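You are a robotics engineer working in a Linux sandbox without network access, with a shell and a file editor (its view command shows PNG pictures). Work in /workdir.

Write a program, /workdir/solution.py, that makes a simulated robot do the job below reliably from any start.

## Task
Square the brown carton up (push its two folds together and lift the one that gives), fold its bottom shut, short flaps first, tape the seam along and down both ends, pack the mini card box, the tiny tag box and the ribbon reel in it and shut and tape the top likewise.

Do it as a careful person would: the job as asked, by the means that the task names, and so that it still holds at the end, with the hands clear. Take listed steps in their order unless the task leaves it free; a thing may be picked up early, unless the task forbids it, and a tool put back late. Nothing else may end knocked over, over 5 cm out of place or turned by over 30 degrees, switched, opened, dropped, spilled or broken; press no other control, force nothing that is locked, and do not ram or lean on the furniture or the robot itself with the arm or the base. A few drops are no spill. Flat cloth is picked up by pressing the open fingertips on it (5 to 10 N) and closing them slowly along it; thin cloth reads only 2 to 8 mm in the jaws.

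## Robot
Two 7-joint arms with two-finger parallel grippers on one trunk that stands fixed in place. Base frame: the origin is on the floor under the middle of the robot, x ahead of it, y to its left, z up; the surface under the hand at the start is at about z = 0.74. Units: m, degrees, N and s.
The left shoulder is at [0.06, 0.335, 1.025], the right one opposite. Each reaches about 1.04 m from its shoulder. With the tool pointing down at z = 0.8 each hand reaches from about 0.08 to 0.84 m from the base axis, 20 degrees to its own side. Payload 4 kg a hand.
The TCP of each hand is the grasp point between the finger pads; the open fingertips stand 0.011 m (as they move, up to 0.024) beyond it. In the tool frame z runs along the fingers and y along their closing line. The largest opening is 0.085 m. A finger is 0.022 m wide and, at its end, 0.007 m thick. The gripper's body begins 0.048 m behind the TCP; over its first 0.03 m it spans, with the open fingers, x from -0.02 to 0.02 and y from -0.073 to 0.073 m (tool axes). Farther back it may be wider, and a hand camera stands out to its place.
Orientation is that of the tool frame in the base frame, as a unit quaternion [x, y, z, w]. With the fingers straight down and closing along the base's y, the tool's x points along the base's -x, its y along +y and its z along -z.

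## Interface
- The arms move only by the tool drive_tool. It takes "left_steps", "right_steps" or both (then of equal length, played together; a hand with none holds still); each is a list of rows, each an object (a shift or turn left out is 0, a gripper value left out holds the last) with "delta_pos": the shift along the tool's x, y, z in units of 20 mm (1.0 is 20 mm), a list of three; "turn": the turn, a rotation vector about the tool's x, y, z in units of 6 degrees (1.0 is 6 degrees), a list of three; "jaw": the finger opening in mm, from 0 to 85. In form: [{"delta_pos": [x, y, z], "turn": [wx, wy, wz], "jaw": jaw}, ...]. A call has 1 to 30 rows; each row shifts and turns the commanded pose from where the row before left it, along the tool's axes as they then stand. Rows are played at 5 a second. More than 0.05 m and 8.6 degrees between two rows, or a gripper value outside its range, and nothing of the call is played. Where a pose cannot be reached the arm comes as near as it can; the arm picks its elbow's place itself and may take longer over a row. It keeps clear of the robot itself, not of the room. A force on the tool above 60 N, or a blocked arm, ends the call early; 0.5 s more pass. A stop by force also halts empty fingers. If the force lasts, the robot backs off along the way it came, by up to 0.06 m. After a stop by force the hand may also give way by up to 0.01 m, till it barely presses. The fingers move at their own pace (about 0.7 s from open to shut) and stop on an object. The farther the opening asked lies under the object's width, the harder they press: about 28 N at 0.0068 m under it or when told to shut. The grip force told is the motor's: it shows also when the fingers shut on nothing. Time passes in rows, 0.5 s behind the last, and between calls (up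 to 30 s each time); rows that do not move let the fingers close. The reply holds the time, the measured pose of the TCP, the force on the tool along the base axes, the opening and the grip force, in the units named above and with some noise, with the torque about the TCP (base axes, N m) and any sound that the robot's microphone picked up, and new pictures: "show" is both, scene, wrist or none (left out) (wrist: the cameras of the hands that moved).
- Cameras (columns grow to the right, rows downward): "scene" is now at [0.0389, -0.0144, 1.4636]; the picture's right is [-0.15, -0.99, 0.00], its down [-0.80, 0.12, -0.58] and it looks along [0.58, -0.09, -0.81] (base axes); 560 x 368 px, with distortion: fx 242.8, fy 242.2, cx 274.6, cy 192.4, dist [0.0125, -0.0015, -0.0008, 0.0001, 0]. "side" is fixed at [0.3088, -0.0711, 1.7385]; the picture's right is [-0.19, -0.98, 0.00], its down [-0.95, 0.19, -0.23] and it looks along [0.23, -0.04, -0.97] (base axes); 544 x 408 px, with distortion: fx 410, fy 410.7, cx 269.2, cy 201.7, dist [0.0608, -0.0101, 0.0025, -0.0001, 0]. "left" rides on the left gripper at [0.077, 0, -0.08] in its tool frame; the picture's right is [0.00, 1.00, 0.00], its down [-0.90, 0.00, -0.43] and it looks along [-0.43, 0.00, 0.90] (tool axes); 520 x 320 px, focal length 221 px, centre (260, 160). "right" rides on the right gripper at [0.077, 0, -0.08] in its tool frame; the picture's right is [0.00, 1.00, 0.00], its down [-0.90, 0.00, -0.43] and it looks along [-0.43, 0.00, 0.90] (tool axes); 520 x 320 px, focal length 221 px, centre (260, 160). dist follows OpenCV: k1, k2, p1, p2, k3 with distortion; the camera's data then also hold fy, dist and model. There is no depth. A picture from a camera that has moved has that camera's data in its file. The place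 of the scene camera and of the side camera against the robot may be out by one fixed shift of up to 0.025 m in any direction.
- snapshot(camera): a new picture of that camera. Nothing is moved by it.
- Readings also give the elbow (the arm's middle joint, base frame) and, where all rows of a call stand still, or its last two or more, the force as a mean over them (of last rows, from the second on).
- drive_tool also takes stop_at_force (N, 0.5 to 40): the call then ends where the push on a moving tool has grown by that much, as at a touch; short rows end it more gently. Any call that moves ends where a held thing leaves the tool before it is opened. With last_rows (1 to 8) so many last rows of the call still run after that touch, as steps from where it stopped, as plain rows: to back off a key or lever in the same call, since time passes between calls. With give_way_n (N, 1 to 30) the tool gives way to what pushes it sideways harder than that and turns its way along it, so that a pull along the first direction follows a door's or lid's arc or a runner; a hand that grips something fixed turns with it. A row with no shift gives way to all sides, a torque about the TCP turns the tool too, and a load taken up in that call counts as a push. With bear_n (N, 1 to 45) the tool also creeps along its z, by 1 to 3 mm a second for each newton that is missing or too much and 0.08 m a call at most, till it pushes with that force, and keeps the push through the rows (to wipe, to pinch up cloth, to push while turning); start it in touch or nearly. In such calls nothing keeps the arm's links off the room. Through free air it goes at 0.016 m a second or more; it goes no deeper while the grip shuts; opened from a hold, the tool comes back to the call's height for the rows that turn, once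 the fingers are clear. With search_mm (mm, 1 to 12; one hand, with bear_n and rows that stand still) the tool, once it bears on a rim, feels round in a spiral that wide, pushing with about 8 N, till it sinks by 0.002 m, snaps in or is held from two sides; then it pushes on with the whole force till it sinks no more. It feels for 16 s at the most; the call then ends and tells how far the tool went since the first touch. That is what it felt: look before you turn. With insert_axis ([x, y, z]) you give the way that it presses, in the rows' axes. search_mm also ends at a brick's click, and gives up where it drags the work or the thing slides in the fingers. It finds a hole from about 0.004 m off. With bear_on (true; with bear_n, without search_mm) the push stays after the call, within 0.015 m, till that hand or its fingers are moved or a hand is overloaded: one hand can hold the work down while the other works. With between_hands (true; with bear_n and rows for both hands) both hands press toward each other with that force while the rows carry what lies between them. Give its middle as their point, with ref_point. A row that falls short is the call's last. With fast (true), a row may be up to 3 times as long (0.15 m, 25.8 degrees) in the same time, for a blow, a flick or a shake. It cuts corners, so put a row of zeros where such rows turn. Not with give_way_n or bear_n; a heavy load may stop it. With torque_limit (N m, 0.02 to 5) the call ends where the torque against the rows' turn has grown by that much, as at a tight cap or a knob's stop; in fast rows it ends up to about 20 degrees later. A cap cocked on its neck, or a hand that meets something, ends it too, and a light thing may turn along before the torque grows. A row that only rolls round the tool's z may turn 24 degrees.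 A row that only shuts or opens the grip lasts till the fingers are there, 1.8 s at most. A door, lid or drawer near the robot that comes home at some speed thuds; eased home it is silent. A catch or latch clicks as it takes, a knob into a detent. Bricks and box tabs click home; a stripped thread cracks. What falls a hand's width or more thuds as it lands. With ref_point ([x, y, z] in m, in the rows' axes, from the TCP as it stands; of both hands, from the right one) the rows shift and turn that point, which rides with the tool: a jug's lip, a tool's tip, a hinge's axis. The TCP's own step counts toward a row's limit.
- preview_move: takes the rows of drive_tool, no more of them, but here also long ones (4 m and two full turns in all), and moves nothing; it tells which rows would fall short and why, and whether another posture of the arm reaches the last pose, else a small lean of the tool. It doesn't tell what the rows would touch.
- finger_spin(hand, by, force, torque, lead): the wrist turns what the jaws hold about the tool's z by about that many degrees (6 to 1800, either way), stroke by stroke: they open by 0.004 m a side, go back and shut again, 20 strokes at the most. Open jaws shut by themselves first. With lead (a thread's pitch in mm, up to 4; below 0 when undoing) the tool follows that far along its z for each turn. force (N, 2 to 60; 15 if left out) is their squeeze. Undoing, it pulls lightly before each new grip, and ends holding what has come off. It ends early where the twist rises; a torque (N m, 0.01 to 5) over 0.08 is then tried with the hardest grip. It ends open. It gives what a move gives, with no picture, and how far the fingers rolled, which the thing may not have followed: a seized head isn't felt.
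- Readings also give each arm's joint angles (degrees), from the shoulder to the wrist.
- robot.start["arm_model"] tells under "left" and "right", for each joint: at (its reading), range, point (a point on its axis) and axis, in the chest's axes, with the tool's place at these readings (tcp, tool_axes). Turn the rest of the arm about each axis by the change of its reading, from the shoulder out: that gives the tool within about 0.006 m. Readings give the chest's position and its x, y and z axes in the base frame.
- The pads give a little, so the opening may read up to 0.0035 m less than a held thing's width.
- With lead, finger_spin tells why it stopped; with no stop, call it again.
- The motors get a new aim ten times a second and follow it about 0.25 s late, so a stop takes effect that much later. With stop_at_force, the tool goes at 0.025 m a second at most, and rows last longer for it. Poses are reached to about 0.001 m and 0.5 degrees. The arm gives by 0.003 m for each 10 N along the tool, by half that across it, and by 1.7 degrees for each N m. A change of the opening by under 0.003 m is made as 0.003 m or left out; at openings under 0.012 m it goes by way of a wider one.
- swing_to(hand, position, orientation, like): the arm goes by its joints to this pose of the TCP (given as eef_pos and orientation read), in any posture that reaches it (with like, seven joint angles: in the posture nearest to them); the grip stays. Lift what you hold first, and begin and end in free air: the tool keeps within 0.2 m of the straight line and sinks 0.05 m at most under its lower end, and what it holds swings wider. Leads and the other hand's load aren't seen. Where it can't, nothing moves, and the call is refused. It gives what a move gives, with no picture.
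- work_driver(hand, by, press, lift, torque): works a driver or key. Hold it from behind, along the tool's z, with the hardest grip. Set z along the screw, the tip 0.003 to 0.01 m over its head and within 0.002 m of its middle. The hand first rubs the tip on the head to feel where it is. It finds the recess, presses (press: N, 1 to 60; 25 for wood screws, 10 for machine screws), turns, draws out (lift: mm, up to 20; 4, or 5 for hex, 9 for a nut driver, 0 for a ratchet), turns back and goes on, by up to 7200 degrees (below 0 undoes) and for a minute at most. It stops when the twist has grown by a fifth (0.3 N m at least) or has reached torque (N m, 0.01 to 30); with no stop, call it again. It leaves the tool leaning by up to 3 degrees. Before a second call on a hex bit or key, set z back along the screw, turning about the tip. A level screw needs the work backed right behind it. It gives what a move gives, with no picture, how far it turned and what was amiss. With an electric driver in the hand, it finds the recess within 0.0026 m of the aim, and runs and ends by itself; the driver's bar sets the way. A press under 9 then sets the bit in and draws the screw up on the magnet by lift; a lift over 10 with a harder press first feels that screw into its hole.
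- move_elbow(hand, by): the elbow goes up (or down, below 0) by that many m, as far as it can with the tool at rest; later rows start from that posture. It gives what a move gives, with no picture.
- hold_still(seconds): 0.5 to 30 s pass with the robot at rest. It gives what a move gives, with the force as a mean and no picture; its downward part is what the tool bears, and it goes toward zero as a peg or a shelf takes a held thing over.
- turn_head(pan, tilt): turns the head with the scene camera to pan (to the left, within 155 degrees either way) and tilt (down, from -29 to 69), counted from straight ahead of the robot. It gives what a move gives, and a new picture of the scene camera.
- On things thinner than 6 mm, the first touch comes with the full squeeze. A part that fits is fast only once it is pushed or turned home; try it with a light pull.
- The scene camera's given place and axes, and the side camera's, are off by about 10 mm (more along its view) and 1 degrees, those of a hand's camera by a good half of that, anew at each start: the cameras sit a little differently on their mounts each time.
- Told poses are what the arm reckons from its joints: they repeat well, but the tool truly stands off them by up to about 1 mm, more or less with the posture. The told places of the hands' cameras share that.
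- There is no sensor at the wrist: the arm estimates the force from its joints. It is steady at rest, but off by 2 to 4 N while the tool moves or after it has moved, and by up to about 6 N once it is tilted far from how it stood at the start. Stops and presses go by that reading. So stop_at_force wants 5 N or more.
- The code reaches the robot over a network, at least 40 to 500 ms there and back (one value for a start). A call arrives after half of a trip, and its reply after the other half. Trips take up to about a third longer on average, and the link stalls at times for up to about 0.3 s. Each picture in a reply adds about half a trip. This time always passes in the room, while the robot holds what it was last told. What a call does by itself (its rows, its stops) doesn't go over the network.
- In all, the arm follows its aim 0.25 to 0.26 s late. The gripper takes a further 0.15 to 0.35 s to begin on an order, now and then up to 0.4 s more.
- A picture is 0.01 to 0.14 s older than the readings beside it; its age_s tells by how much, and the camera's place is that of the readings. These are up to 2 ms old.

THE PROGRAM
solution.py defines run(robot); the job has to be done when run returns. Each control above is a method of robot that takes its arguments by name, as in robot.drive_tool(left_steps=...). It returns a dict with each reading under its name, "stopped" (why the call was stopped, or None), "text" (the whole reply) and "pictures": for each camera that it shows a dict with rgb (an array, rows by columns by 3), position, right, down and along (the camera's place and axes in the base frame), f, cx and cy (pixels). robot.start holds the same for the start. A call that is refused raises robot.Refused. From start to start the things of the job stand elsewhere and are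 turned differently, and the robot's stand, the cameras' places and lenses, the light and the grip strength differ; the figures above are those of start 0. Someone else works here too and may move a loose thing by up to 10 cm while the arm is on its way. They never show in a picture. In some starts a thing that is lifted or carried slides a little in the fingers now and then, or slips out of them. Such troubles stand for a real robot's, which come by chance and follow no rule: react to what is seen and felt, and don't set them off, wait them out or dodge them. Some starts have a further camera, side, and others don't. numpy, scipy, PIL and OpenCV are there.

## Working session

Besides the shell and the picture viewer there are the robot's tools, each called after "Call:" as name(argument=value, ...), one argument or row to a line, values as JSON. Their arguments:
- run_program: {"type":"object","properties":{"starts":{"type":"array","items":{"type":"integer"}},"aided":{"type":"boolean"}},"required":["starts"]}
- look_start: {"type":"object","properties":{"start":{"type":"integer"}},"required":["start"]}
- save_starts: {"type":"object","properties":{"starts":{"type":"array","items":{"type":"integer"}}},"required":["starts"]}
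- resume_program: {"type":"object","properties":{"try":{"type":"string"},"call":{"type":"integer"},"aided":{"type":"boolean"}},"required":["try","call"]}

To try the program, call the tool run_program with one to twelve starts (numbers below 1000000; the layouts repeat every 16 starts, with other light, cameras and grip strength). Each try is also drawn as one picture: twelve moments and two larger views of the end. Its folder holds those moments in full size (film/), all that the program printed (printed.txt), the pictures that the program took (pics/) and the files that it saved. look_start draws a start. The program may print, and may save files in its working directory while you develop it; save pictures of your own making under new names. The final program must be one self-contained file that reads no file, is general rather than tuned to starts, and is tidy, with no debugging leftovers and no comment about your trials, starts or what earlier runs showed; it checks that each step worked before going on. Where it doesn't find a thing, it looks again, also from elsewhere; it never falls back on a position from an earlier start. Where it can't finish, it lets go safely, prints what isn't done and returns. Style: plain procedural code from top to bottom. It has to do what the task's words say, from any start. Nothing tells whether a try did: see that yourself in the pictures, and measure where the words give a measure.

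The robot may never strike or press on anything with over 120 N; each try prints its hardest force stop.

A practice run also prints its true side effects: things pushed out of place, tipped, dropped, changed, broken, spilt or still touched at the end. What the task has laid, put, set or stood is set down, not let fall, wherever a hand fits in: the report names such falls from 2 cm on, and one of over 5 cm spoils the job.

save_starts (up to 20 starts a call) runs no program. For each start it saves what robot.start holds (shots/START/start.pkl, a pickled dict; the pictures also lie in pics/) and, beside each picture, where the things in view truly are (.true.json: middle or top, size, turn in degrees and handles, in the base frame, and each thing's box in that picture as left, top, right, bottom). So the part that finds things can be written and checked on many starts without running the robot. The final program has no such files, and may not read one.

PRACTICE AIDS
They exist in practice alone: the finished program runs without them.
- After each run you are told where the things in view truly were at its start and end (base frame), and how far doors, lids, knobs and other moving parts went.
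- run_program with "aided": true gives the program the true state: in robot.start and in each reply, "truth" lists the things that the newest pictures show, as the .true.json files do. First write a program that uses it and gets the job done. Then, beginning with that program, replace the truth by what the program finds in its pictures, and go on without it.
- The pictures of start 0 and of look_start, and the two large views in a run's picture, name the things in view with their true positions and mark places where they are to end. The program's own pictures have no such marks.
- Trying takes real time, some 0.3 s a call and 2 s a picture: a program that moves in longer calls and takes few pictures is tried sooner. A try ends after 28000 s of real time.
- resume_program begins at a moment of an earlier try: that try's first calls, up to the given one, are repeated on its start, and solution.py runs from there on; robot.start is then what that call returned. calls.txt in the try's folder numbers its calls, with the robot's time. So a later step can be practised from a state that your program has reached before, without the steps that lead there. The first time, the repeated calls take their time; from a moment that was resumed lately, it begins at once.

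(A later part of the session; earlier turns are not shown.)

View /workdir/tmp/v.png

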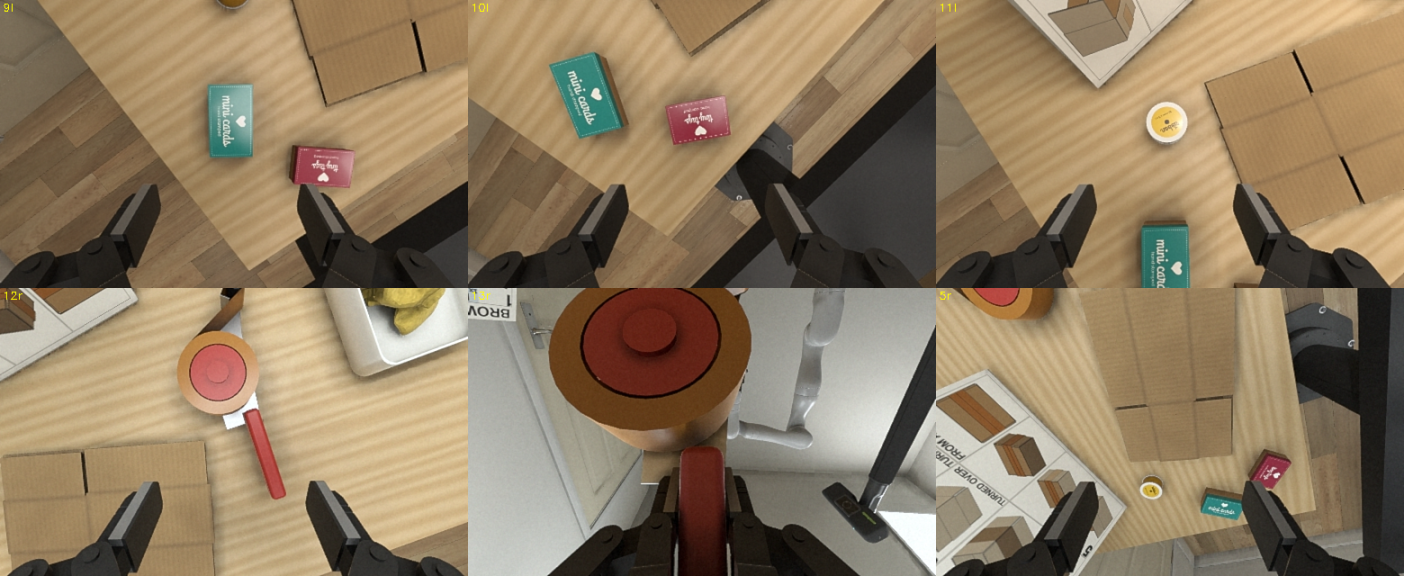

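```bash
cd /workdir && ls && wc -l p1_move.py p2_stub.py p3_job.py v1.py v2.py v3.py vdev.py
```

```text
box.py
clr.py
dd.py
devarm.py
devlog.py
devstage.py
devtruth.py
dry.py
dv.py
e1.py
e2.py
e3.py
e4.py
e5.py
e6.py
e7.py
flap.py
flip.py
gun0.py
gun1.py
k1.py
k10.py
k11.py
k2.py
k3.py
k4.py
k5.py
k6.py
k7.py
k8.py
k9.py
kin.py
lg.sh
lib0.py
m2.py
mk.sh
mk_all.sh
mock.py
mont.py
off.py
p1_move.py
p2_stub.py
p3_job.py
pics
probe.py
runs
shots
solution.py
sq.py
st.py
start0
summ.py
t1.py
t2.py
t3.py
t4.py
t5.py
tape.py
tape4.py
tmp
v1.py
v2.py
v3.py
vdev.py
vt.py
  381 p1_move.py
   27 p2_stub.py
  591 p3_job.py
  200 v1.py
   79 v2.py
   24 v3.py
   63 vdev.py
 1365 total
```

```bash
cd /workdir && cat p1_move.py
```

```text
"""Squares a flat carton up, tapes its bottom, packs three things in it and tapes its top.

Units are m, degrees and N, in the robot's base frame. A pose is (position, rotation matrix) and
may carry a finger opening in mm as a third member. A way is a list of poses.
"""
import itertools

import cv2
import numpy as np
from scipy.spatial.transform import Rotation

TABLE = 0.74
LENGTH, WIDTH, HEIGHT, FLAP, CARD = 0.19, 0.135, 0.091, 0.068, 0.0035
ITEMS = {"mini card box": (0.09, 0.055, 0.032),
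         "tiny tag box": (0.075, 0.05, 0.028),
         "ribbon reel": (0.052, 0.052, 0.026)}

# The gun's axes: along the handle to the nose, toward the roll, and out of its upper side.
GUN_GRIP = np.array([-0.053, -0.017, -0.002])
GUN_ROLL = np.array([0.037, 0.0075, 0.0])
GUN_ROLLER = np.array([0.1415, -0.0505, 0.0])
GUN_BLADE = np.array([0.1305, -0.0245, 0.0])
GUN_THICKNESS, ROLLER_RADIUS = 0.058, 0.012

HANDS = ("left", "right")
UP = np.array([0.0, 0.0, 1.0])
DOWN = np.diag([-1.0, 1.0, -1.0])
SWING_HEIGHT = 1.09
GRASP_LEAN = 14
ELBOW = {"left": -15, "right": -65}  # joint 3, as it suits the work
LOWEST_ELBOW = 104  # joint 2, beyond which the elbow comes near the table

state = {}


class Trouble(Exception):
    """A move or a look went wrong; the step may be tried again."""


# ---------------------------------------------------------------- geometry

def vec(*numbers):
    return np.array(numbers, float)


def at_height(point, z):
    return vec(point[0], point[1], z)


def unit(v):
    return v / np.linalg.norm(v)


def about(axis, angle):
    return Rotation.from_rotvec(unit(np.asarray(axis, float)) * np.radians(angle)).as_matrix()


def yawed(angle):
    return about(UP, angle)


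def pitched(angle):
    return about((0, 1, 0), angle)


def heading(angle):
    return vec(cos(angle), sin(angle), 0)


def sin(angle):
    return np.sin(np.radians(angle))


def cos(angle):
    return np.cos(np.radians(angle))


def wrapped(angle, period=360):
    return (angle + period / 2) % period - period / 2


def angle_between(first, second):
    return np.degrees(Rotation.from_matrix(first.T @ second).magnitude())


def between(a, b, share):
    turn = Rotation.from_matrix(a[1].T @ b[1]).as_rotvec()
    return (a[0] + (b[0] - a[0]) * share, a[1] @ Rotation.from_rotvec(turn * share).as_matrix(), *b[2:])


def rows_needed(a, b, step, turn):
    return max(1, int(np.ceil(max(np.linalg.norm(b[0] - a[0]) / step, angle_between(a[1], b[1]) / turn) - 1e-6)))


def shifted(pose, by):
    return (pose[0] + by, *pose[1:])


def hand_axes(camera_side, lean_side=None, lean=0):
    """Fingers down, the camera toward camera_side, then the wrist leaning toward lean_side."""
    upright = np.column_stack([camera_side, np.cross(-UP, camera_side), -UP])
    return upright if lean_side is None else about(np.cross(UP, lean_side), lean) @ upright


def tip_length(gap):
    """How far the fingertips stand beyond the TCP at an opening in mm."""
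    return 0.011 + 0.0533 * (np.sqrt(1 - ((gap / 2000 - 0.005) / 0.057) ** 2) - 0.753)


def touching(point, normal, axes, gap=0):
    """The pose in which the fingertips' foremost edge lies at a point of a face."""
    edge = -np.clip(axes[:, :2].T @ normal / 0.15, -1, 1) * (0.010, gap / 2000 + 0.006)
    return point - axes[:, :2] @ edge - axes[:, 2] * (tip_length(gap) - 0.001), axes, gap


# ---------------------------------------------------------------- the arms' model

def load_arms(start):
    chest = vec(*start["chest position"])
    state["arms"] = {}
    for hand, arm in start["arm_model"].items():
        limits = np.array(arm["range"], float)
        state["arms"][hand] = {
            "at": vec(*arm["at"]), "low": limits[:, 0], "high": limits[:, 1],
            "axes": [unit(vec(*axis)) for axis in arm["axis"]], "points": np.array(arm["point"]) + chest,
            "tcp": arm["tcp"] + chest, "tool": Rotation.from_matrix(np.array(arm["tool_axes"]).T).as_matrix()}


def shoulder(hand):
    return state["arms"][hand]["points"][1]


def forward(hand, joints):
    """The tool's position and axes, and each joint's point and axis."""
    arm = state["arms"][hand]
    turns = Rotation.from_rotvec(arm["axes"] * np.radians(joints - arm["at"])[:, None]).as_matrix()
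    rotation, offset, points, axes = np.eye(3), np.zeros(3), [], []
    for axis, point, turn in zip(arm["axes"], arm["points"], turns):
        points.append(rotation @ point + offset)
        axes.append(rotation @ axis)
        offset = offset + rotation @ (point - turn @ point)
        rotation = rotation @ turn
    return rotation @ arm["tcp"] + offset, rotation @ arm["tool"], np.array(points), np.array(axes)


def inverse(hand, pose, joints, easing=0):
    """The joint angles nearest to the given ones that reach a pose, or None.

    The first rounds, so many as easing tells, also draw the joints from their limits and set the elbow.
    """
    arm = state["arms"][hand]
    middle, half = (arm["low"] + arm["high"]) / 2, (arm["high"] - arm["low"]) / 2
    for count in range(easing + 10):
        tcp, tool, points, axes = forward(hand, joints)
        error = np.r_[pose[0] - tcp, 0.3 * Rotation.from_matrix(pose[1] @ tool.T).as_rotvec()]
        jacobian = np.vstack([np.cross(axes, tcp - points).T, 0.3 * axes.T])
        solver = jacobian.T @ np.linalg.inv(jacobian @ jacobian.T + 1e-4 * np.eye(6))
        change = solver @ error
        if count < easing:
            comfort = -30 * ((joints - middle) / half) ** 7 / half
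            comfort[2] -= 0.01 * (joints[2] - ELBOW[hand])
            change += (np.eye(7) - solver @ jacobian) @ comfort
        elif np.linalg.norm(error) < 5e-4:
            break
        change *= 0.4 / max(0.4, np.abs(change).max())
        joints = np.clip(joints + np.degrees(change), arm["low"], arm["high"])
    return joints if np.linalg.norm(error) < 0.002 else None


def follow(hand, joints, way):
    """The least leeway of any joint along a way (-1: it can't be followed) and the last posture.

    A joint that has to whirl round, as near a straight wrist, counts as having little.
    """
    arm, margin = state["arms"][hand], 90
    for a, b in zip(way, way[1:]):
        count = rows_needed(a, b, 0.04, 10)
        for i in range(count):
            before, joints = joints, inverse(hand, between(a, b, (i + 1) / count), joints)
            if joints is None or joints[1] > LOWEST_ELBOW:
                return -1, None
            margin = min(margin, (joints - arm["low"]).min(), (arm["high"] - joints).min(),
                         300 / (1 + np.abs(joints - before).max()))
    return margin, joints


def merit(hand, joints, approach, way):
    """How well a posture suits an approach and the way behind it; below 0 it doesn't do."""
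    margin, joints = follow(hand, joints, approach)
    if margin >= 0:
        margin = min(margin, follow(hand, joints, way)[0])
    if margin < 8:
        return margin
    return min(margin, 16) + 8 * (joints[5] > 0) + np.clip(12 - 0.4 * abs(joints[2] - ELBOW[hand]), 0, 8)


def postures(hand, pose):
    """The distinct elbow-up postures that reach a pose."""
    found = []
    for wrist, roll in itertools.product(((10, 70), (-90, 60), (90, 60), (100, -60), (-100, -60)), (-110, 0, 110)):
        joints = inverse(hand, pose, vec(0 if hand == "left" else -20, 45, ELBOW[hand], 90, *wrist, roll), 24)
        if (joints is not None and joints[1] > -25 and abs(joints[2] - ELBOW[hand]) < 60
                and all(np.abs(joints - other).max() > 40 for other in found)):
            found.append(joints)
    return found


# ---------------------------------------------------------------- moving

def note(reply):
    state["readings"].update(reply)
    return reply


def reading(hand, name):
    return np.array(state["readings"][f"{hand}_{name}"], float)


def measured(hand):
    return reading(hand, "eef_pos"), Rotation.from_quat(reading(hand, "orientation")).as_matrix()


def aimed(hand):
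    return state["aim"][hand]


def gap(hand):
    return 1000 * float(reading(hand, "finger_gap"))


def wait(seconds):
    while seconds > 0:
        note(state["robot"].hold_still(seconds=max(0.5, min(30, seconds))))
        seconds -= 30


def row(a, b):
    step = {"delta_pos": (a[1].T @ (b[0] - a[0]) / 0.02).tolist(),
            "turn": (np.degrees(Rotation.from_matrix(a[1].T @ b[1]).as_rotvec()) / 6).tolist()}
    if len(b) > 2:
        step["jaw"] = float(b[2])
    return step


def go(ways, step=0.04, turn=8.0, feel=None, loosely=False):
    """Plays each hand's way, pose for pose together.

    With feel (N) it ends at a touch, and loosely it ends where an arm falls short; it then returns True.
    """
    options = {"stop_at_force": feel} if feel else {}
    while all(ways.values()):
        legs = {hand: list(zip([aimed(hand)] + way, way)) for hand, way in ways.items()}
        counts = np.max([[rows_needed(a, b, step, turn) for a, b in leg] for leg in legs.values()], axis=0)
        ways = {hand: [between(a, b, (i + 1) / n) for (a, b), n in zip(leg, counts) for i in range(n)]
                for hand, leg in legs.items()}
        played = min(30, int(counts.sum()))
        rows = {f"{hand}_steps": [row(a, b) for a, b in zip([aimed(hand)] + way, way[:played])]
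                for hand, way in ways.items()}
        reply = note(state["robot"].drive_tool(**rows, **options))
        stopped = reply["stopped"] or ""
        short = [hand for hand, way in ways.items() if fell_short(hand, way[played - 1], reply)]
        state["aim"].update({hand: way[played - 1][:2] for hand, way in ways.items()})
        state["aim"].update({hand: measured(hand) for hand in (HANDS if stopped else ways if short else ())})
        if "left the tool" in stopped:
            played = int(stopped.split("row ")[1].split()[0].strip(":,")) - 1
        elif (stopped and feel) or (short and loosely and not stopped):
            return True
        elif stopped or short:
            raise Trouble(stopped or f"the {short[0]} arm fell short")
        ways = {hand: way[played:] for hand, way in ways.items()}
    return False


def fell_short(hand, pose, reply):
    position, axes = measured(hand)
    return np.linalg.norm(position - pose[0]) > 0.025 or angle_between(axes, pose[1]) > 7


def move(hand, *way, **options):
    return go({hand: list(way)}, **options)


def move_both(pose_of, stations, **options):
    """Moves both hands through pose_of(hand, *station) for each station."""
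    return go({hand: [pose_of(hand, *station) for station in stations] for hand in HANDS}, **options)


def set_jaws(hand, opening):
    move(hand, (*aimed(hand), opening))


def settle(hand):
    """In free air: makes up for what the hand stands off its aim, as it does after a stop."""
    goal, (position, axes) = aimed(hand), measured(hand)
    if np.linalg.norm(position - goal[0]) > 0.0015 or angle_between(axes, goal[1]) > 0.7:
        state["aim"][hand] = position, axes
        move(hand, goal)


def wrench(hand):
    return np.r_[reading(hand, "force"), reading(hand, "ft_torque")]


def push_at(hand, point, normal, unloaded):
    """How hard the hand, or what it holds, bears on a face at a point."""
    noise = np.repeat((1.2, 0.12), 3)
    pattern = np.r_[normal, np.cross(point - measured(hand)[0], normal)] / noise
    return pattern @ ((wrench(hand) - unloaded) / noise) / (pattern @ pattern)


def raised(hand, pose):
    """A pose above all that stands on the table, drawn toward the shoulder where the reach asks for it."""
    position = at_height(pose[0], max(pose[0][2], SWING_HEIGHT))
    wrist = position - 0.31 * pose[1][:, 2] - shoulder(hand)
    span = np.hypot(*wrist[:2])
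    room = np.sqrt(max(0.645 ** 2 - wrist[2] ** 2, 0.06))
    return (position + at_height(wrist, 0) * (np.clip(span, 0.24, room) / span - 1), *pose[1:])


def best_posture(hand, way):
    """The merit of the posture that suits a way best, and that posture (None: the arm goes on as it stands)."""
    here, joints = aimed(hand), reading(hand, "joint angles")
    arrive = raised(hand, way[0])
    direct = merit(hand, joints, [here, raised(hand, here), arrive, way[0]], way)
    options = [(direct + 3 * (direct >= 0), direct, None)]
    if direct < 28:
        for posture in postures(hand, arrive):
            worth = merit(hand, posture, [arrive, way[0]], way)
            options.append((worth - 0.002 * np.abs(posture - joints).sum() * (worth > 2), worth, posture))
    return max(options, key=lambda option: option[0])[1:]


def reach(hand, way):
    """Brings the hand from above to the way's first pose, in a posture from which it can follow the rest."""
    worth, posture = best_posture(hand, way)
    leave, arrive = raised(hand, aimed(hand)), raised(hand, way[0])
    if worth < 0:
        raise Trouble(f"the {hand} arm can't reach its work")
    if posture is None:
        move(hand, leave, arrive, way[0])
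    else:
        if aimed(hand)[0][2] < SWING_HEIGHT - 0.01:
            move(hand, leave, loosely=True)
        swing(hand, arrive, posture)
        move(hand, way[0])
    settle(hand)


def swing(hand, pose, posture):
    """Changes the arm's posture on the way to a pose; the wrist is flipped in stages that keep the hand high."""
    joints = reading(hand, "joint angles")
    flips = abs(posture[4] - joints[4]) > 90
    stages = [joints + (posture - joints) * share for share in (0.33, 0.67) if flips]
    for stage in stages:
        while forward(hand, stage)[0][2] < SWING_HEIGHT - 0.02:
            stage[1] -= 2
    for like, goal in zip(stages + [posture], [forward(hand, stage) for stage in stages] + [pose]):
        try:
            reply = note(state["robot"].swing_to(hand=hand, position=goal[0].tolist(), like=like.tolist(),
                                                 orientation=Rotation.from_matrix(goal[1]).as_quat().tolist()))
        except state["robot"].Refused as refusal:
            raise Trouble(str(refusal))
        state["aim"][hand] = measured(hand) if reply["stopped"] else goal[:2]
        if reply["stopped"]:
            raise Trouble(reply["stopped"])


def park(hand):
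    """Takes the hand to its own side, out of the scene camera's view of the table."""
    if hand == "left":
        reach(hand, [(vec(0.36, 0.30, SWING_HEIGHT), yawed(135) @ DOWN)])
    else:
        reach(hand, [(vec(0.36, -0.60, SWING_HEIGHT), yawed(180) @ DOWN)])


def viewpoint(hand, target, distance, turn=0):
    """A pose that points at a target from above; the camera faces away from the shoulder, then turns."""
    outward = at_height(target - shoulder(hand), 0)
    lean = np.clip(130 * (np.linalg.norm(outward) - 0.40), -15, 32)
    axes = hand_axes(yawed(turn) @ unit(outward), -unit(outward), lean)
    return target - distance * axes[:, 2], axes, 85
```

```bash
cd /workdir && sed -n 1,330p p3_job.py
```

```text
# ---------------------------------------------------------------- choosing room on the table

def clearance(centre, yaw, half_length, half_width, discs):
    """The gap between a rectangle and the nearest of the discs (x, y, radius)."""
    local = np.abs((discs[:, :2] - centre[:2]) @ yawed(yaw)[:2, :2]) - (half_length, half_width)
    return (np.linalg.norm(np.maximum(local, 0), axis=1) + np.minimum(local.max(axis=1), 0) - discs[:, 2]).min()


def lack(room, wanted):
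    return max(0.0, wanted - room)


def loose_things(but=None):
    return np.array([disc for name, discs in state["discs"].items() if name != but for disc in discs])


def squaring_place(flat):
    """The middle and yaw at which the flat carton is best squared: where it lies, if there is room."""
    discs, middle, yaw = loose_things(), flat["centre"], wrapped(flat["yaw"] + 90) - 90

    def cost(shift, new_yaw):
        centre, along, across = middle + shift, heading(new_yaw), heading(new_yaw + 90)
        crowding = sum(lack(clearance(middle + shift * share, yaw + (new_yaw - yaw) * share ** 2,
                                      0.165, 0.114, discs), 0.002) for share in np.linspace(0.125, 1, 8)) / 4
        crowding += lack(clearance(centre - 0.182 * along, new_yaw, 0.018, 0.033, discs), 0.003)
        crowding += lack(clearance(centre + 0.19 * along, new_yaw, 0.025, 0.07, discs), 0.005)
        crowding += sum(lack(table_room(centre + x * along + y * across), room)
                        for x, y, room in ((-0.17, 0, 0.02), (0, -0.08, 0), (-0.16, 0.114, 0), (0.16, 0.114, 0.01)))
        for hand, x in (("left", -0.17), ("right", 0.16)):
            span = np.linalg.norm((centre + x * along - shoulder(hand))[:2])
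            crowding += lack(span, 0.30) + lack(0.60, span)
        effort = np.linalg.norm(shift) + 0.001 * abs(new_yaw - yaw)
        best_yaw = -93 + 70 * ((centre + WIDTH / 2 * along)[1] + 0.22)
        return crowding + 0.002 * lack(13, abs(new_yaw - best_yaw)) + 0.03 * effort + 0.002 * (effort > 0)

    options = itertools.product([vec(x, y, 0) for x in np.arange(-5, 6) * 0.02 for y in np.arange(-8, 6) * 0.015],
                                (yaw, -82, -92, -102))
    shift, new_yaw = min(options, key=lambda option: cost(*option))
    return middle + shift, new_yaw


def working_place():
    """Where the carton stands for the rest of the job, and the yaw of its seam.

    The right arm can draw the gun over it only along a line that passes just outside its shoulder.
    """
    discs, places = loose_things(), []
    for span, bearing, skew in itertools.product(np.arange(0.42, 0.485, 0.01), range(8, 34, 2), (4, 6, 8, 10, 12)):
        centre, yaw = at_height(shoulder("right"), 0) + span * heading(bearing), 180 + bearing + skew
        roll, wrist = centre - 0.18 * heading(yaw), centre - 0.15 * heading(yaw) + 0.26 * heading(yaw + 90)
        cost = lack(clearance(centre, 0, 0, 0, discs), 0.125) + lack(table_room(centre), 0.13)
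        cost += lack(table_room(roll), -0.005) + lack(table_room(wrist), -0.08)
        cost += 0.1 * abs(span - 0.45) + 0.0001 * abs(bearing - 16) + 0.001 * abs(skew - 8 + 150 * (span - 0.45))
        places.append((cost, centre, yaw))
    return min(places, key=lambda place: place[0])[1:]


# ---------------------------------------------------------------- squaring the carton

def slide_flat(flat, middle, yaw):
    """Slides the flat carton over the table under the fingertips of both hands."""
    start, start_yaw = flat["centre"], wrapped(flat["yaw"] + 90) - 90

    def pose(hand, share, lift):
        along = heading(start_yaw + (yaw - start_yaw) * share ** 2)
        outward, top = (along, 0.0117) if hand == "right" else (-along, 0.0085)
        point = at_height(start + (middle - start) * share + 0.115 * outward, TABLE + top + lift)
        ahead = at_height(point - shoulder(hand), 0)
        return touching(point, UP, hand_axes(-along, unit(ahead), np.clip(130 * (0.40 - np.linalg.norm(ahead)), 0, 18)))

    for hand in HANDS:
        reach(hand, [pose(hand, 0, 0.06), pose(hand, 0, 0), pose(hand, 1, 0)])
    move_both(pose, [(0, 0.01)], step=0.02)
    move_both(pose, [(0, -0.005)], step=0.004)
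    move_both(pose, [(share, -0.005) for share in np.linspace(0.1, 1, 10)], step=0.008, turn=4)
    move_both(pose, [(1, 0.05)], step=0.02)


def square_up(flat):
    """Pushes the two folds together, lifts the right one and bends the walls past square, so that they stay."""
    along, across, opened = heading(flat["yaw"]), heading(flat["yaw"] + 90), flat["angle"]
    left_fold = at_height(flat["centre"], TABLE) - along * (LENGTH + WIDTH * cos(opened)) / 2

    def fingers(hand, x, z, lean):
        outward = 1 if hand == "right" else -1
        axes = about(across, outward * lean) @ yawed(flat["yaw"]) @ DOWN
        edge = left_fold + x * along + z * UP
        return edge - axes[:, 2] * tip_length(50) - outward * 0.011 * axes[:, 0], axes, 50

    def slide(angle):
        return WIDTH * max(0, cos(opened) - cos(min(angle, 90))) if angle > 16 else 0

    def stop(angle, lean, back=0.0, lift=0.0):
        x = 0.0015 + slide(angle) - 0.003 * sin(angle) * (angle > 16) * (1 if angle < 60 else 0.7)
        return fingers("left", x - back, 0.0012 + 0.022 * sin(lean) + lift, lean)

    def arc(angle, press, lift=0.0):
        radius = WIDTH - press
        return fingers("right", slide(angle) + LENGTH + radius * cos(angle), CARD + radius * sin(angle) + lift, 8)

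    first = max(opened, 2)
    reach("left", [stop(0, 6, 0.011, 0.06), stop(0, 6), stop(90, 22)])
    reach("right", [arc(first, -0.015, 0.06), arc(first, 0), arc(90, 0), arc(137, 0)])
    if go({"left": [stop(0, 6, 0.011, 0.01)], "right": [arc(first, -0.015, 0.01)]}, step=0.008, feel=10):
        raise Trouble("something lies beside a fold")
    go({"left": [stop(0, 6, 0.007), stop(0, 6)], "right": [arc(first, -0.010), arc(first, 0.004)]}, step=0.004)
    for angle, press in ((4, 0.008), (8, 0.012), (12, 0.015), (16, 0.015)):
        if angle > opened:
            move("right", arc(angle, press), step=0.005)
    for angle, lean, press in ((22, 6, 0.011), (30, 6, 0.010), (45, 6, 0.008), (60, 10, 0.007), (70, 16, 0.006),
                               (80, 20, 0.006), (90, 22, 0.006)):
        if angle > opened:
            go({"left": [stop(angle, lean)], "right": [arc(angle, press)]}, step=0.008, turn=5)
    move("left", stop(90, 22, 0.03), stop(90, 20, 0.06, 0.1), stop(90, 20, 0.18, 0.22))
    for angle, press in ((100, 0.004), (110, 0.002), (120, -0.001), (130, -0.002), (137, -0.002)):
        move("right", arc(angle, press), step=0.008)
    wait(100)
    move("right", arc(120, -0.001), arc(110, 0.002), arc(100, 0.003), arc(88, 0.002), step=0.008)
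    move("right", arc(88, -0.02), step=0.004)
    move("right", arc(88, -0.02, 0.08))
    return {"stand": "lying", "centre": at_height(left_fold + along * (slide(90) + LENGTH / 2), 0),
            "yaw": flat["yaw"], "angle": 87}


# ---------------------------------------------------------------- moving the squared carton

def carry(start, end, half, rolls, tilts):
    """Squeezes the carton between the shut fingertips of both hands, rolls it about that line and sets it down.

    start and end are the point midway between the fingertips and the yaw of the line from left to right.
    Of the rolls, and of the tilts by which the fingers point down, those that suit the arms are taken.
    """
    def tip(hand, first, tilt, roll, point, yaw, rolled, tilted, out):
        inward, angle = heading(yaw) * (1 if hand == "left" else -1), first + rolled * roll
        level = about(heading(yaw), angle) @ np.column_stack([UP, np.cross(inward, UP), inward])
        edge = (0.011 * abs(cos(angle)) + 0.007 * abs(sin(angle))) * UP
        tilting = about(np.cross(UP, inward), tilted * tilt)
        return point - inward * (half + out) + edge - tilting @ (edge + 0.024 * inward), tilting @ level, 0

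    def plan(hand, roll):
        return max((best_posture(hand, [tip(hand, *hold, roll, *station) for station in whole])[0], hold)
                   for hold in itertools.product((90, -90), tilts))

    def pose(hand, *station):
        return tip(hand, *plans[roll][hand][1], roll, *station)

    (source, yaw), (target, new_yaw), squeeze = start, end, -0.005
    if rolls == (0,):
        aloft = [(source + 0.02 * UP, yaw, 0, 1), (target + 0.02 * UP, new_yaw, 1, 1)]
    else:
        free, free_yaw = vec(0.47, -0.16, TABLE + 0.19), new_yaw + wrapped(-88 - new_yaw) / 2
        aloft = [(at_height(source, free[2]), yaw, 0, 1), (free, free_yaw, 0, 1), (free, free_yaw, 0, 0),
                 (free, free_yaw, 0.5, 0), (free, free_yaw, 1, 0), (free, free_yaw, 1, 1),
                 (at_height(target, free[2]), new_yaw, 1, 1)]
    aloft = [(*station, squeeze) for station in aloft]
    down, away = (target - 0.002 * UP, new_yaw, 1, 1), (target + 0.15 * UP, new_yaw, 1, 1, 0.04)
    whole = [(source + 0.13 * UP, yaw, 0, 1, 0.04), (source, yaw, 0, 1, 0.025), (source, yaw, 0, 1, squeeze), *aloft,
             (*down, squeeze), (*down, 0.03), away]
    plans = {roll: {hand: plan(hand, roll) for hand in HANDS} for roll in rolls}
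    roll = max(rolls, key=lambda roll: min(plans[roll].values()))
    for hand in HANDS:
        reach(hand, [pose(hand, *station) for station in whole])
    move_both(pose, whole[1:2], step=0.025)
    move_both(pose, whole[2:3], step=0.004)
    move_both(pose, aloft + [(target + 0.008 * UP, new_yaw, 1, 1, squeeze)], step=0.012, turn=5.5)
    move_both(pose, [(*down, squeeze), (*down, 0.012)], step=0.003)
    move_both(pose, whole[-2:])


def stand_up(box):
    """Stands the lying tube on its top flaps, where it has room to be turned."""
    spot, _ = state["place"] = working_place()
    carry((at_height(box["centre"], TABLE + 0.071), box["yaw"]), (at_height(spot, TABLE + FLAP + HEIGHT / 2), -85),
          LENGTH / 2 + CARD, (-90,), (40,))
    return {"stand": "inverted", "centre": spot, "yaw": 275, "angle": box["angle"], "flaps": (0, 0, 0, 0)}


def turn_lengthwise(box):
    """Turns the standing tube by a long flap till its seam runs toward the robot."""
    spot, travel = state["place"]
    centre, yaw = box["centre"], travel + wrapped(box["yaw"] - travel - 30, 180) + 30

    def pose(middle, now, z, opening):
        flap = middle + (WIDTH + CARD) / 2 * heading(now + 90)
        return at_height(flap, rim_height(box) + FLAP + z), yawed(now) @ DOWN, opening

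    way = [pose(centre, now, -0.004, 0) for now in np.linspace(yaw, travel, 6)] + [pose(spot, travel, -0.004, 0)]
    reach("right", [pose(centre, yaw, 0.05, 44), *way])
    move("right", pose(centre, yaw, -0.005, 44), step=0.015)
    set_jaws("right", 0)
    move("right", *way[1:], step=0.01, turn=5)
    set_jaws("right", 44)
    move("right", pose(spot, travel, 0.06, 44))
    return {**box, "centre": spot, "yaw": travel}


def turn_over(box):
    """Turns the carton onto its taped bottom."""
    spot, travel = state["place"]
    carry((at_height(box["centre"], TABLE + 0.084), box["yaw"] + 90), (at_height(spot, TABLE + 0.079), travel + 90),
          WIDTH / 2 + CARD, (180, -180), (40, 52))
    return {"stand": "upright", "centre": spot, "yaw": travel, "angle": 180 - box["angle"], "flaps": (0, 0, 0, 0)}


def out_of_place(box):
    spot, travel = state["place"]
    return np.linalg.norm(box["centre"] - spot) > 0.02 or abs(wrapped(box["yaw"] - travel, 180)) > 6


def put_in_place(box):
    spot, travel = state["place"]
    grip = rim_height(box) - 0.025
    carry((at_height(box["centre"], grip), box["yaw"] + 90), (at_height(spot, grip), travel + 90),
          WIDTH / 2 + CARD, (0,), (40, 52))
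    return {**box, "centre": spot, "yaw": travel}


# ---------------------------------------------------------------- folding the flaps

def box_frame(box):
    """The middle of the upper rim, the way along the seam toward the robot, and the way to the robot's right."""
    return at_height(box["centre"], rim_height(box)), heading(box["yaw"]), heading(box["yaw"] + 90)


def on_flap(hinge, outward, angle, distance, axes, off=0.0):
    """The shut fingertips on the outer face of a flap that is folded in by an angle."""
    normal = outward * cos(angle) + UP * sin(angle)
    point = hinge + distance * (UP * cos(angle) - outward * sin(angle))
    return touching(point + normal * (CARD + off), normal, axes)


def fold_short_flaps(box):
    """Bends both short flaps past flat and holds them there till they keep the fold.

    Over the packed things they go down till they touch them.
    """
    rim, along, _ = box_frame(box)

    def pose(hand, angle, off=0.0, lift=0.0):
        outward, axes = -along, hand_axes(-along, -along, np.interp(angle, (35, 80), (0, 14)))
        if hand == "left":
            outward, axes = along, about(along, np.interp(angle, (50, 130, 150), (28, 9, 4))) @ hand_axes(along, along, 12)
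        return on_flap(rim + outward * LENGTH / 2 + (lift - 0.0045) * UP, outward, angle, 0.05, axes, off)

    first = min(box["flaps"][:2])
    deepest = 152 if box["stand"] == "inverted" else 146
    for hand in ("right", "left"):
        reach(hand, [pose(hand, first, 0.02, 0.06), pose(hand, first), pose(hand, deepest)])
    move_both(pose, [(first, 0.02)], step=0.02)
    move_both(pose, [(angle,) for angle in np.linspace(first, deepest, 11)], step=0.008)
    wait(20)
    move_both(pose, [(angle,) for angle in np.linspace(deepest, 80, 5)] + [(60, 0, 0.07)], step=0.012)
    return {**box, "flaps": (88, 88, *box["flaps"][2:])}


def fold_long_flaps(box):
    """Folds both long flaps flat and holds them, so that they spring back only part of the way.

    Together they would wedge the short flaps between them, so the right hand backs the carton while the left folds.
    """
    rim, along, across = box_frame(box)
    axes = {"left": hand_axes(-along, -across, 40), "right": hand_axes(across, across, 30)}

    def pose(hand, angle, off=0.0, lift=0.0):
        outward = across if hand == "right" else -across
        return on_flap(rim + outward * WIDTH / 2 + lift * UP, outward, angle, 0.045, axes[hand], off)

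    def backing(off):
        return touching(rim + (WIDTH / 2 + CARD + off) * across - 0.008 * UP, across, axes["right"])

    def arc(hand):
        return [pose(hand, angle) for angle in np.linspace(first[hand], 88, 8)]

    first = dict(zip(HANDS, box["flaps"][2:]))
    outside = {hand: pose(hand, min(first[hand], 0), 0.025, 0.06) for hand in HANDS}
    reach("left", [outside["left"], *arc("left")])
    reach("right", [outside["right"], backing(0.04), backing(0), *arc("right")])
    go({"left": [pose("left", first["left"], 0.02)], "right": [backing(0.04)]}, step=0.02)
    move("right", backing(0), step=0.008)
    if move("left", *arc("left"), step=0.007, feel=30):
        go({"left": [pose("left", first["left"], 0.025), outside["left"]], "right": [backing(0.04), outside["right"]]}, step=0.015)
        raise Trouble("a long flap jams on the short ones")
    move("left", pose("left", 90, -0.006), step=0.004)
    move("right", backing(0.04), pose("right", first["right"], 0.02), step=0.015)
    move("right", *arc("right"), pose("right", 90, -0.004), step=0.007)
    wait(20)
    move_both(pose, [(75,), (60,), (45,), (30, 0.03, 0.03), (0, 0.08, 0.08)], step=0.015)
    return {**box, "flaps": (88, 88, 52, 52)}


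def spread_long_flaps(box):
    """Bends both long flaps outward, to make room for the hand."""
    rim, along, across = box_frame(box)

    def pose(hand, angle, inside=0.0, lift=0.0):
        outward = across if hand == "right" else -across
        normal = outward * cos(angle) + UP * sin(angle)
        point = rim + outward * WIDTH / 2 + 0.05 * (UP * cos(angle) - outward * sin(angle)) + lift * UP
        return touching(point - normal * inside, -normal, hand_axes(across if hand == "right" else -along, outward, 15))

    for hand in HANDS:
        reach(hand, [pose(hand, 0, -0.02, 0.08), pose(hand, 0, 0.02), pose(hand, -50)])
    move_both(pose, [(0, 0.022, 0.04), (0, 0.022)], step=0.02)
    move_both(pose, [(0,), (-17,), (-34,), (-50,)], step=0.008)
    wait(2)
    move_both(pose, [(-20,), (0, 0.005, 0.01), (0, 0, 0.07), (0, -0.10, 0.12)], step=0.015)
    return {**box, "flaps": (0, 0, -25, -25)}


# ---------------------------------------------------------------- taping

def gun_axes(travel, tilt):
    """The gun upright on the line of travel: nose down at tilt 0, and ahead of the handle above 0."""
    along = heading(travel)
    nose, roll_side = along * sin(tilt) - UP * cos(tilt), -along * cos(tilt) - UP * sin(tilt)
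    return np.column_stack([nose, roll_side, np.cross(nose, roll_side)])


def gun_grasp(gun):
    axes = yawed(gun["yaw"])
    return at_height(gun["centre"], TABLE + GUN_THICKNESS / 2) + axes @ GUN_GRIP, axes @ yawed(180) @ DOWN


def gun_rest(slant=33):
    """Where the gun hangs between table and carton, with the fingers slanting down to it."""
    return vec(0.42, -0.44, 1.12), gun_axes(185, 0) @ pitched(-slant) @ yawed(180) @ DOWN
```

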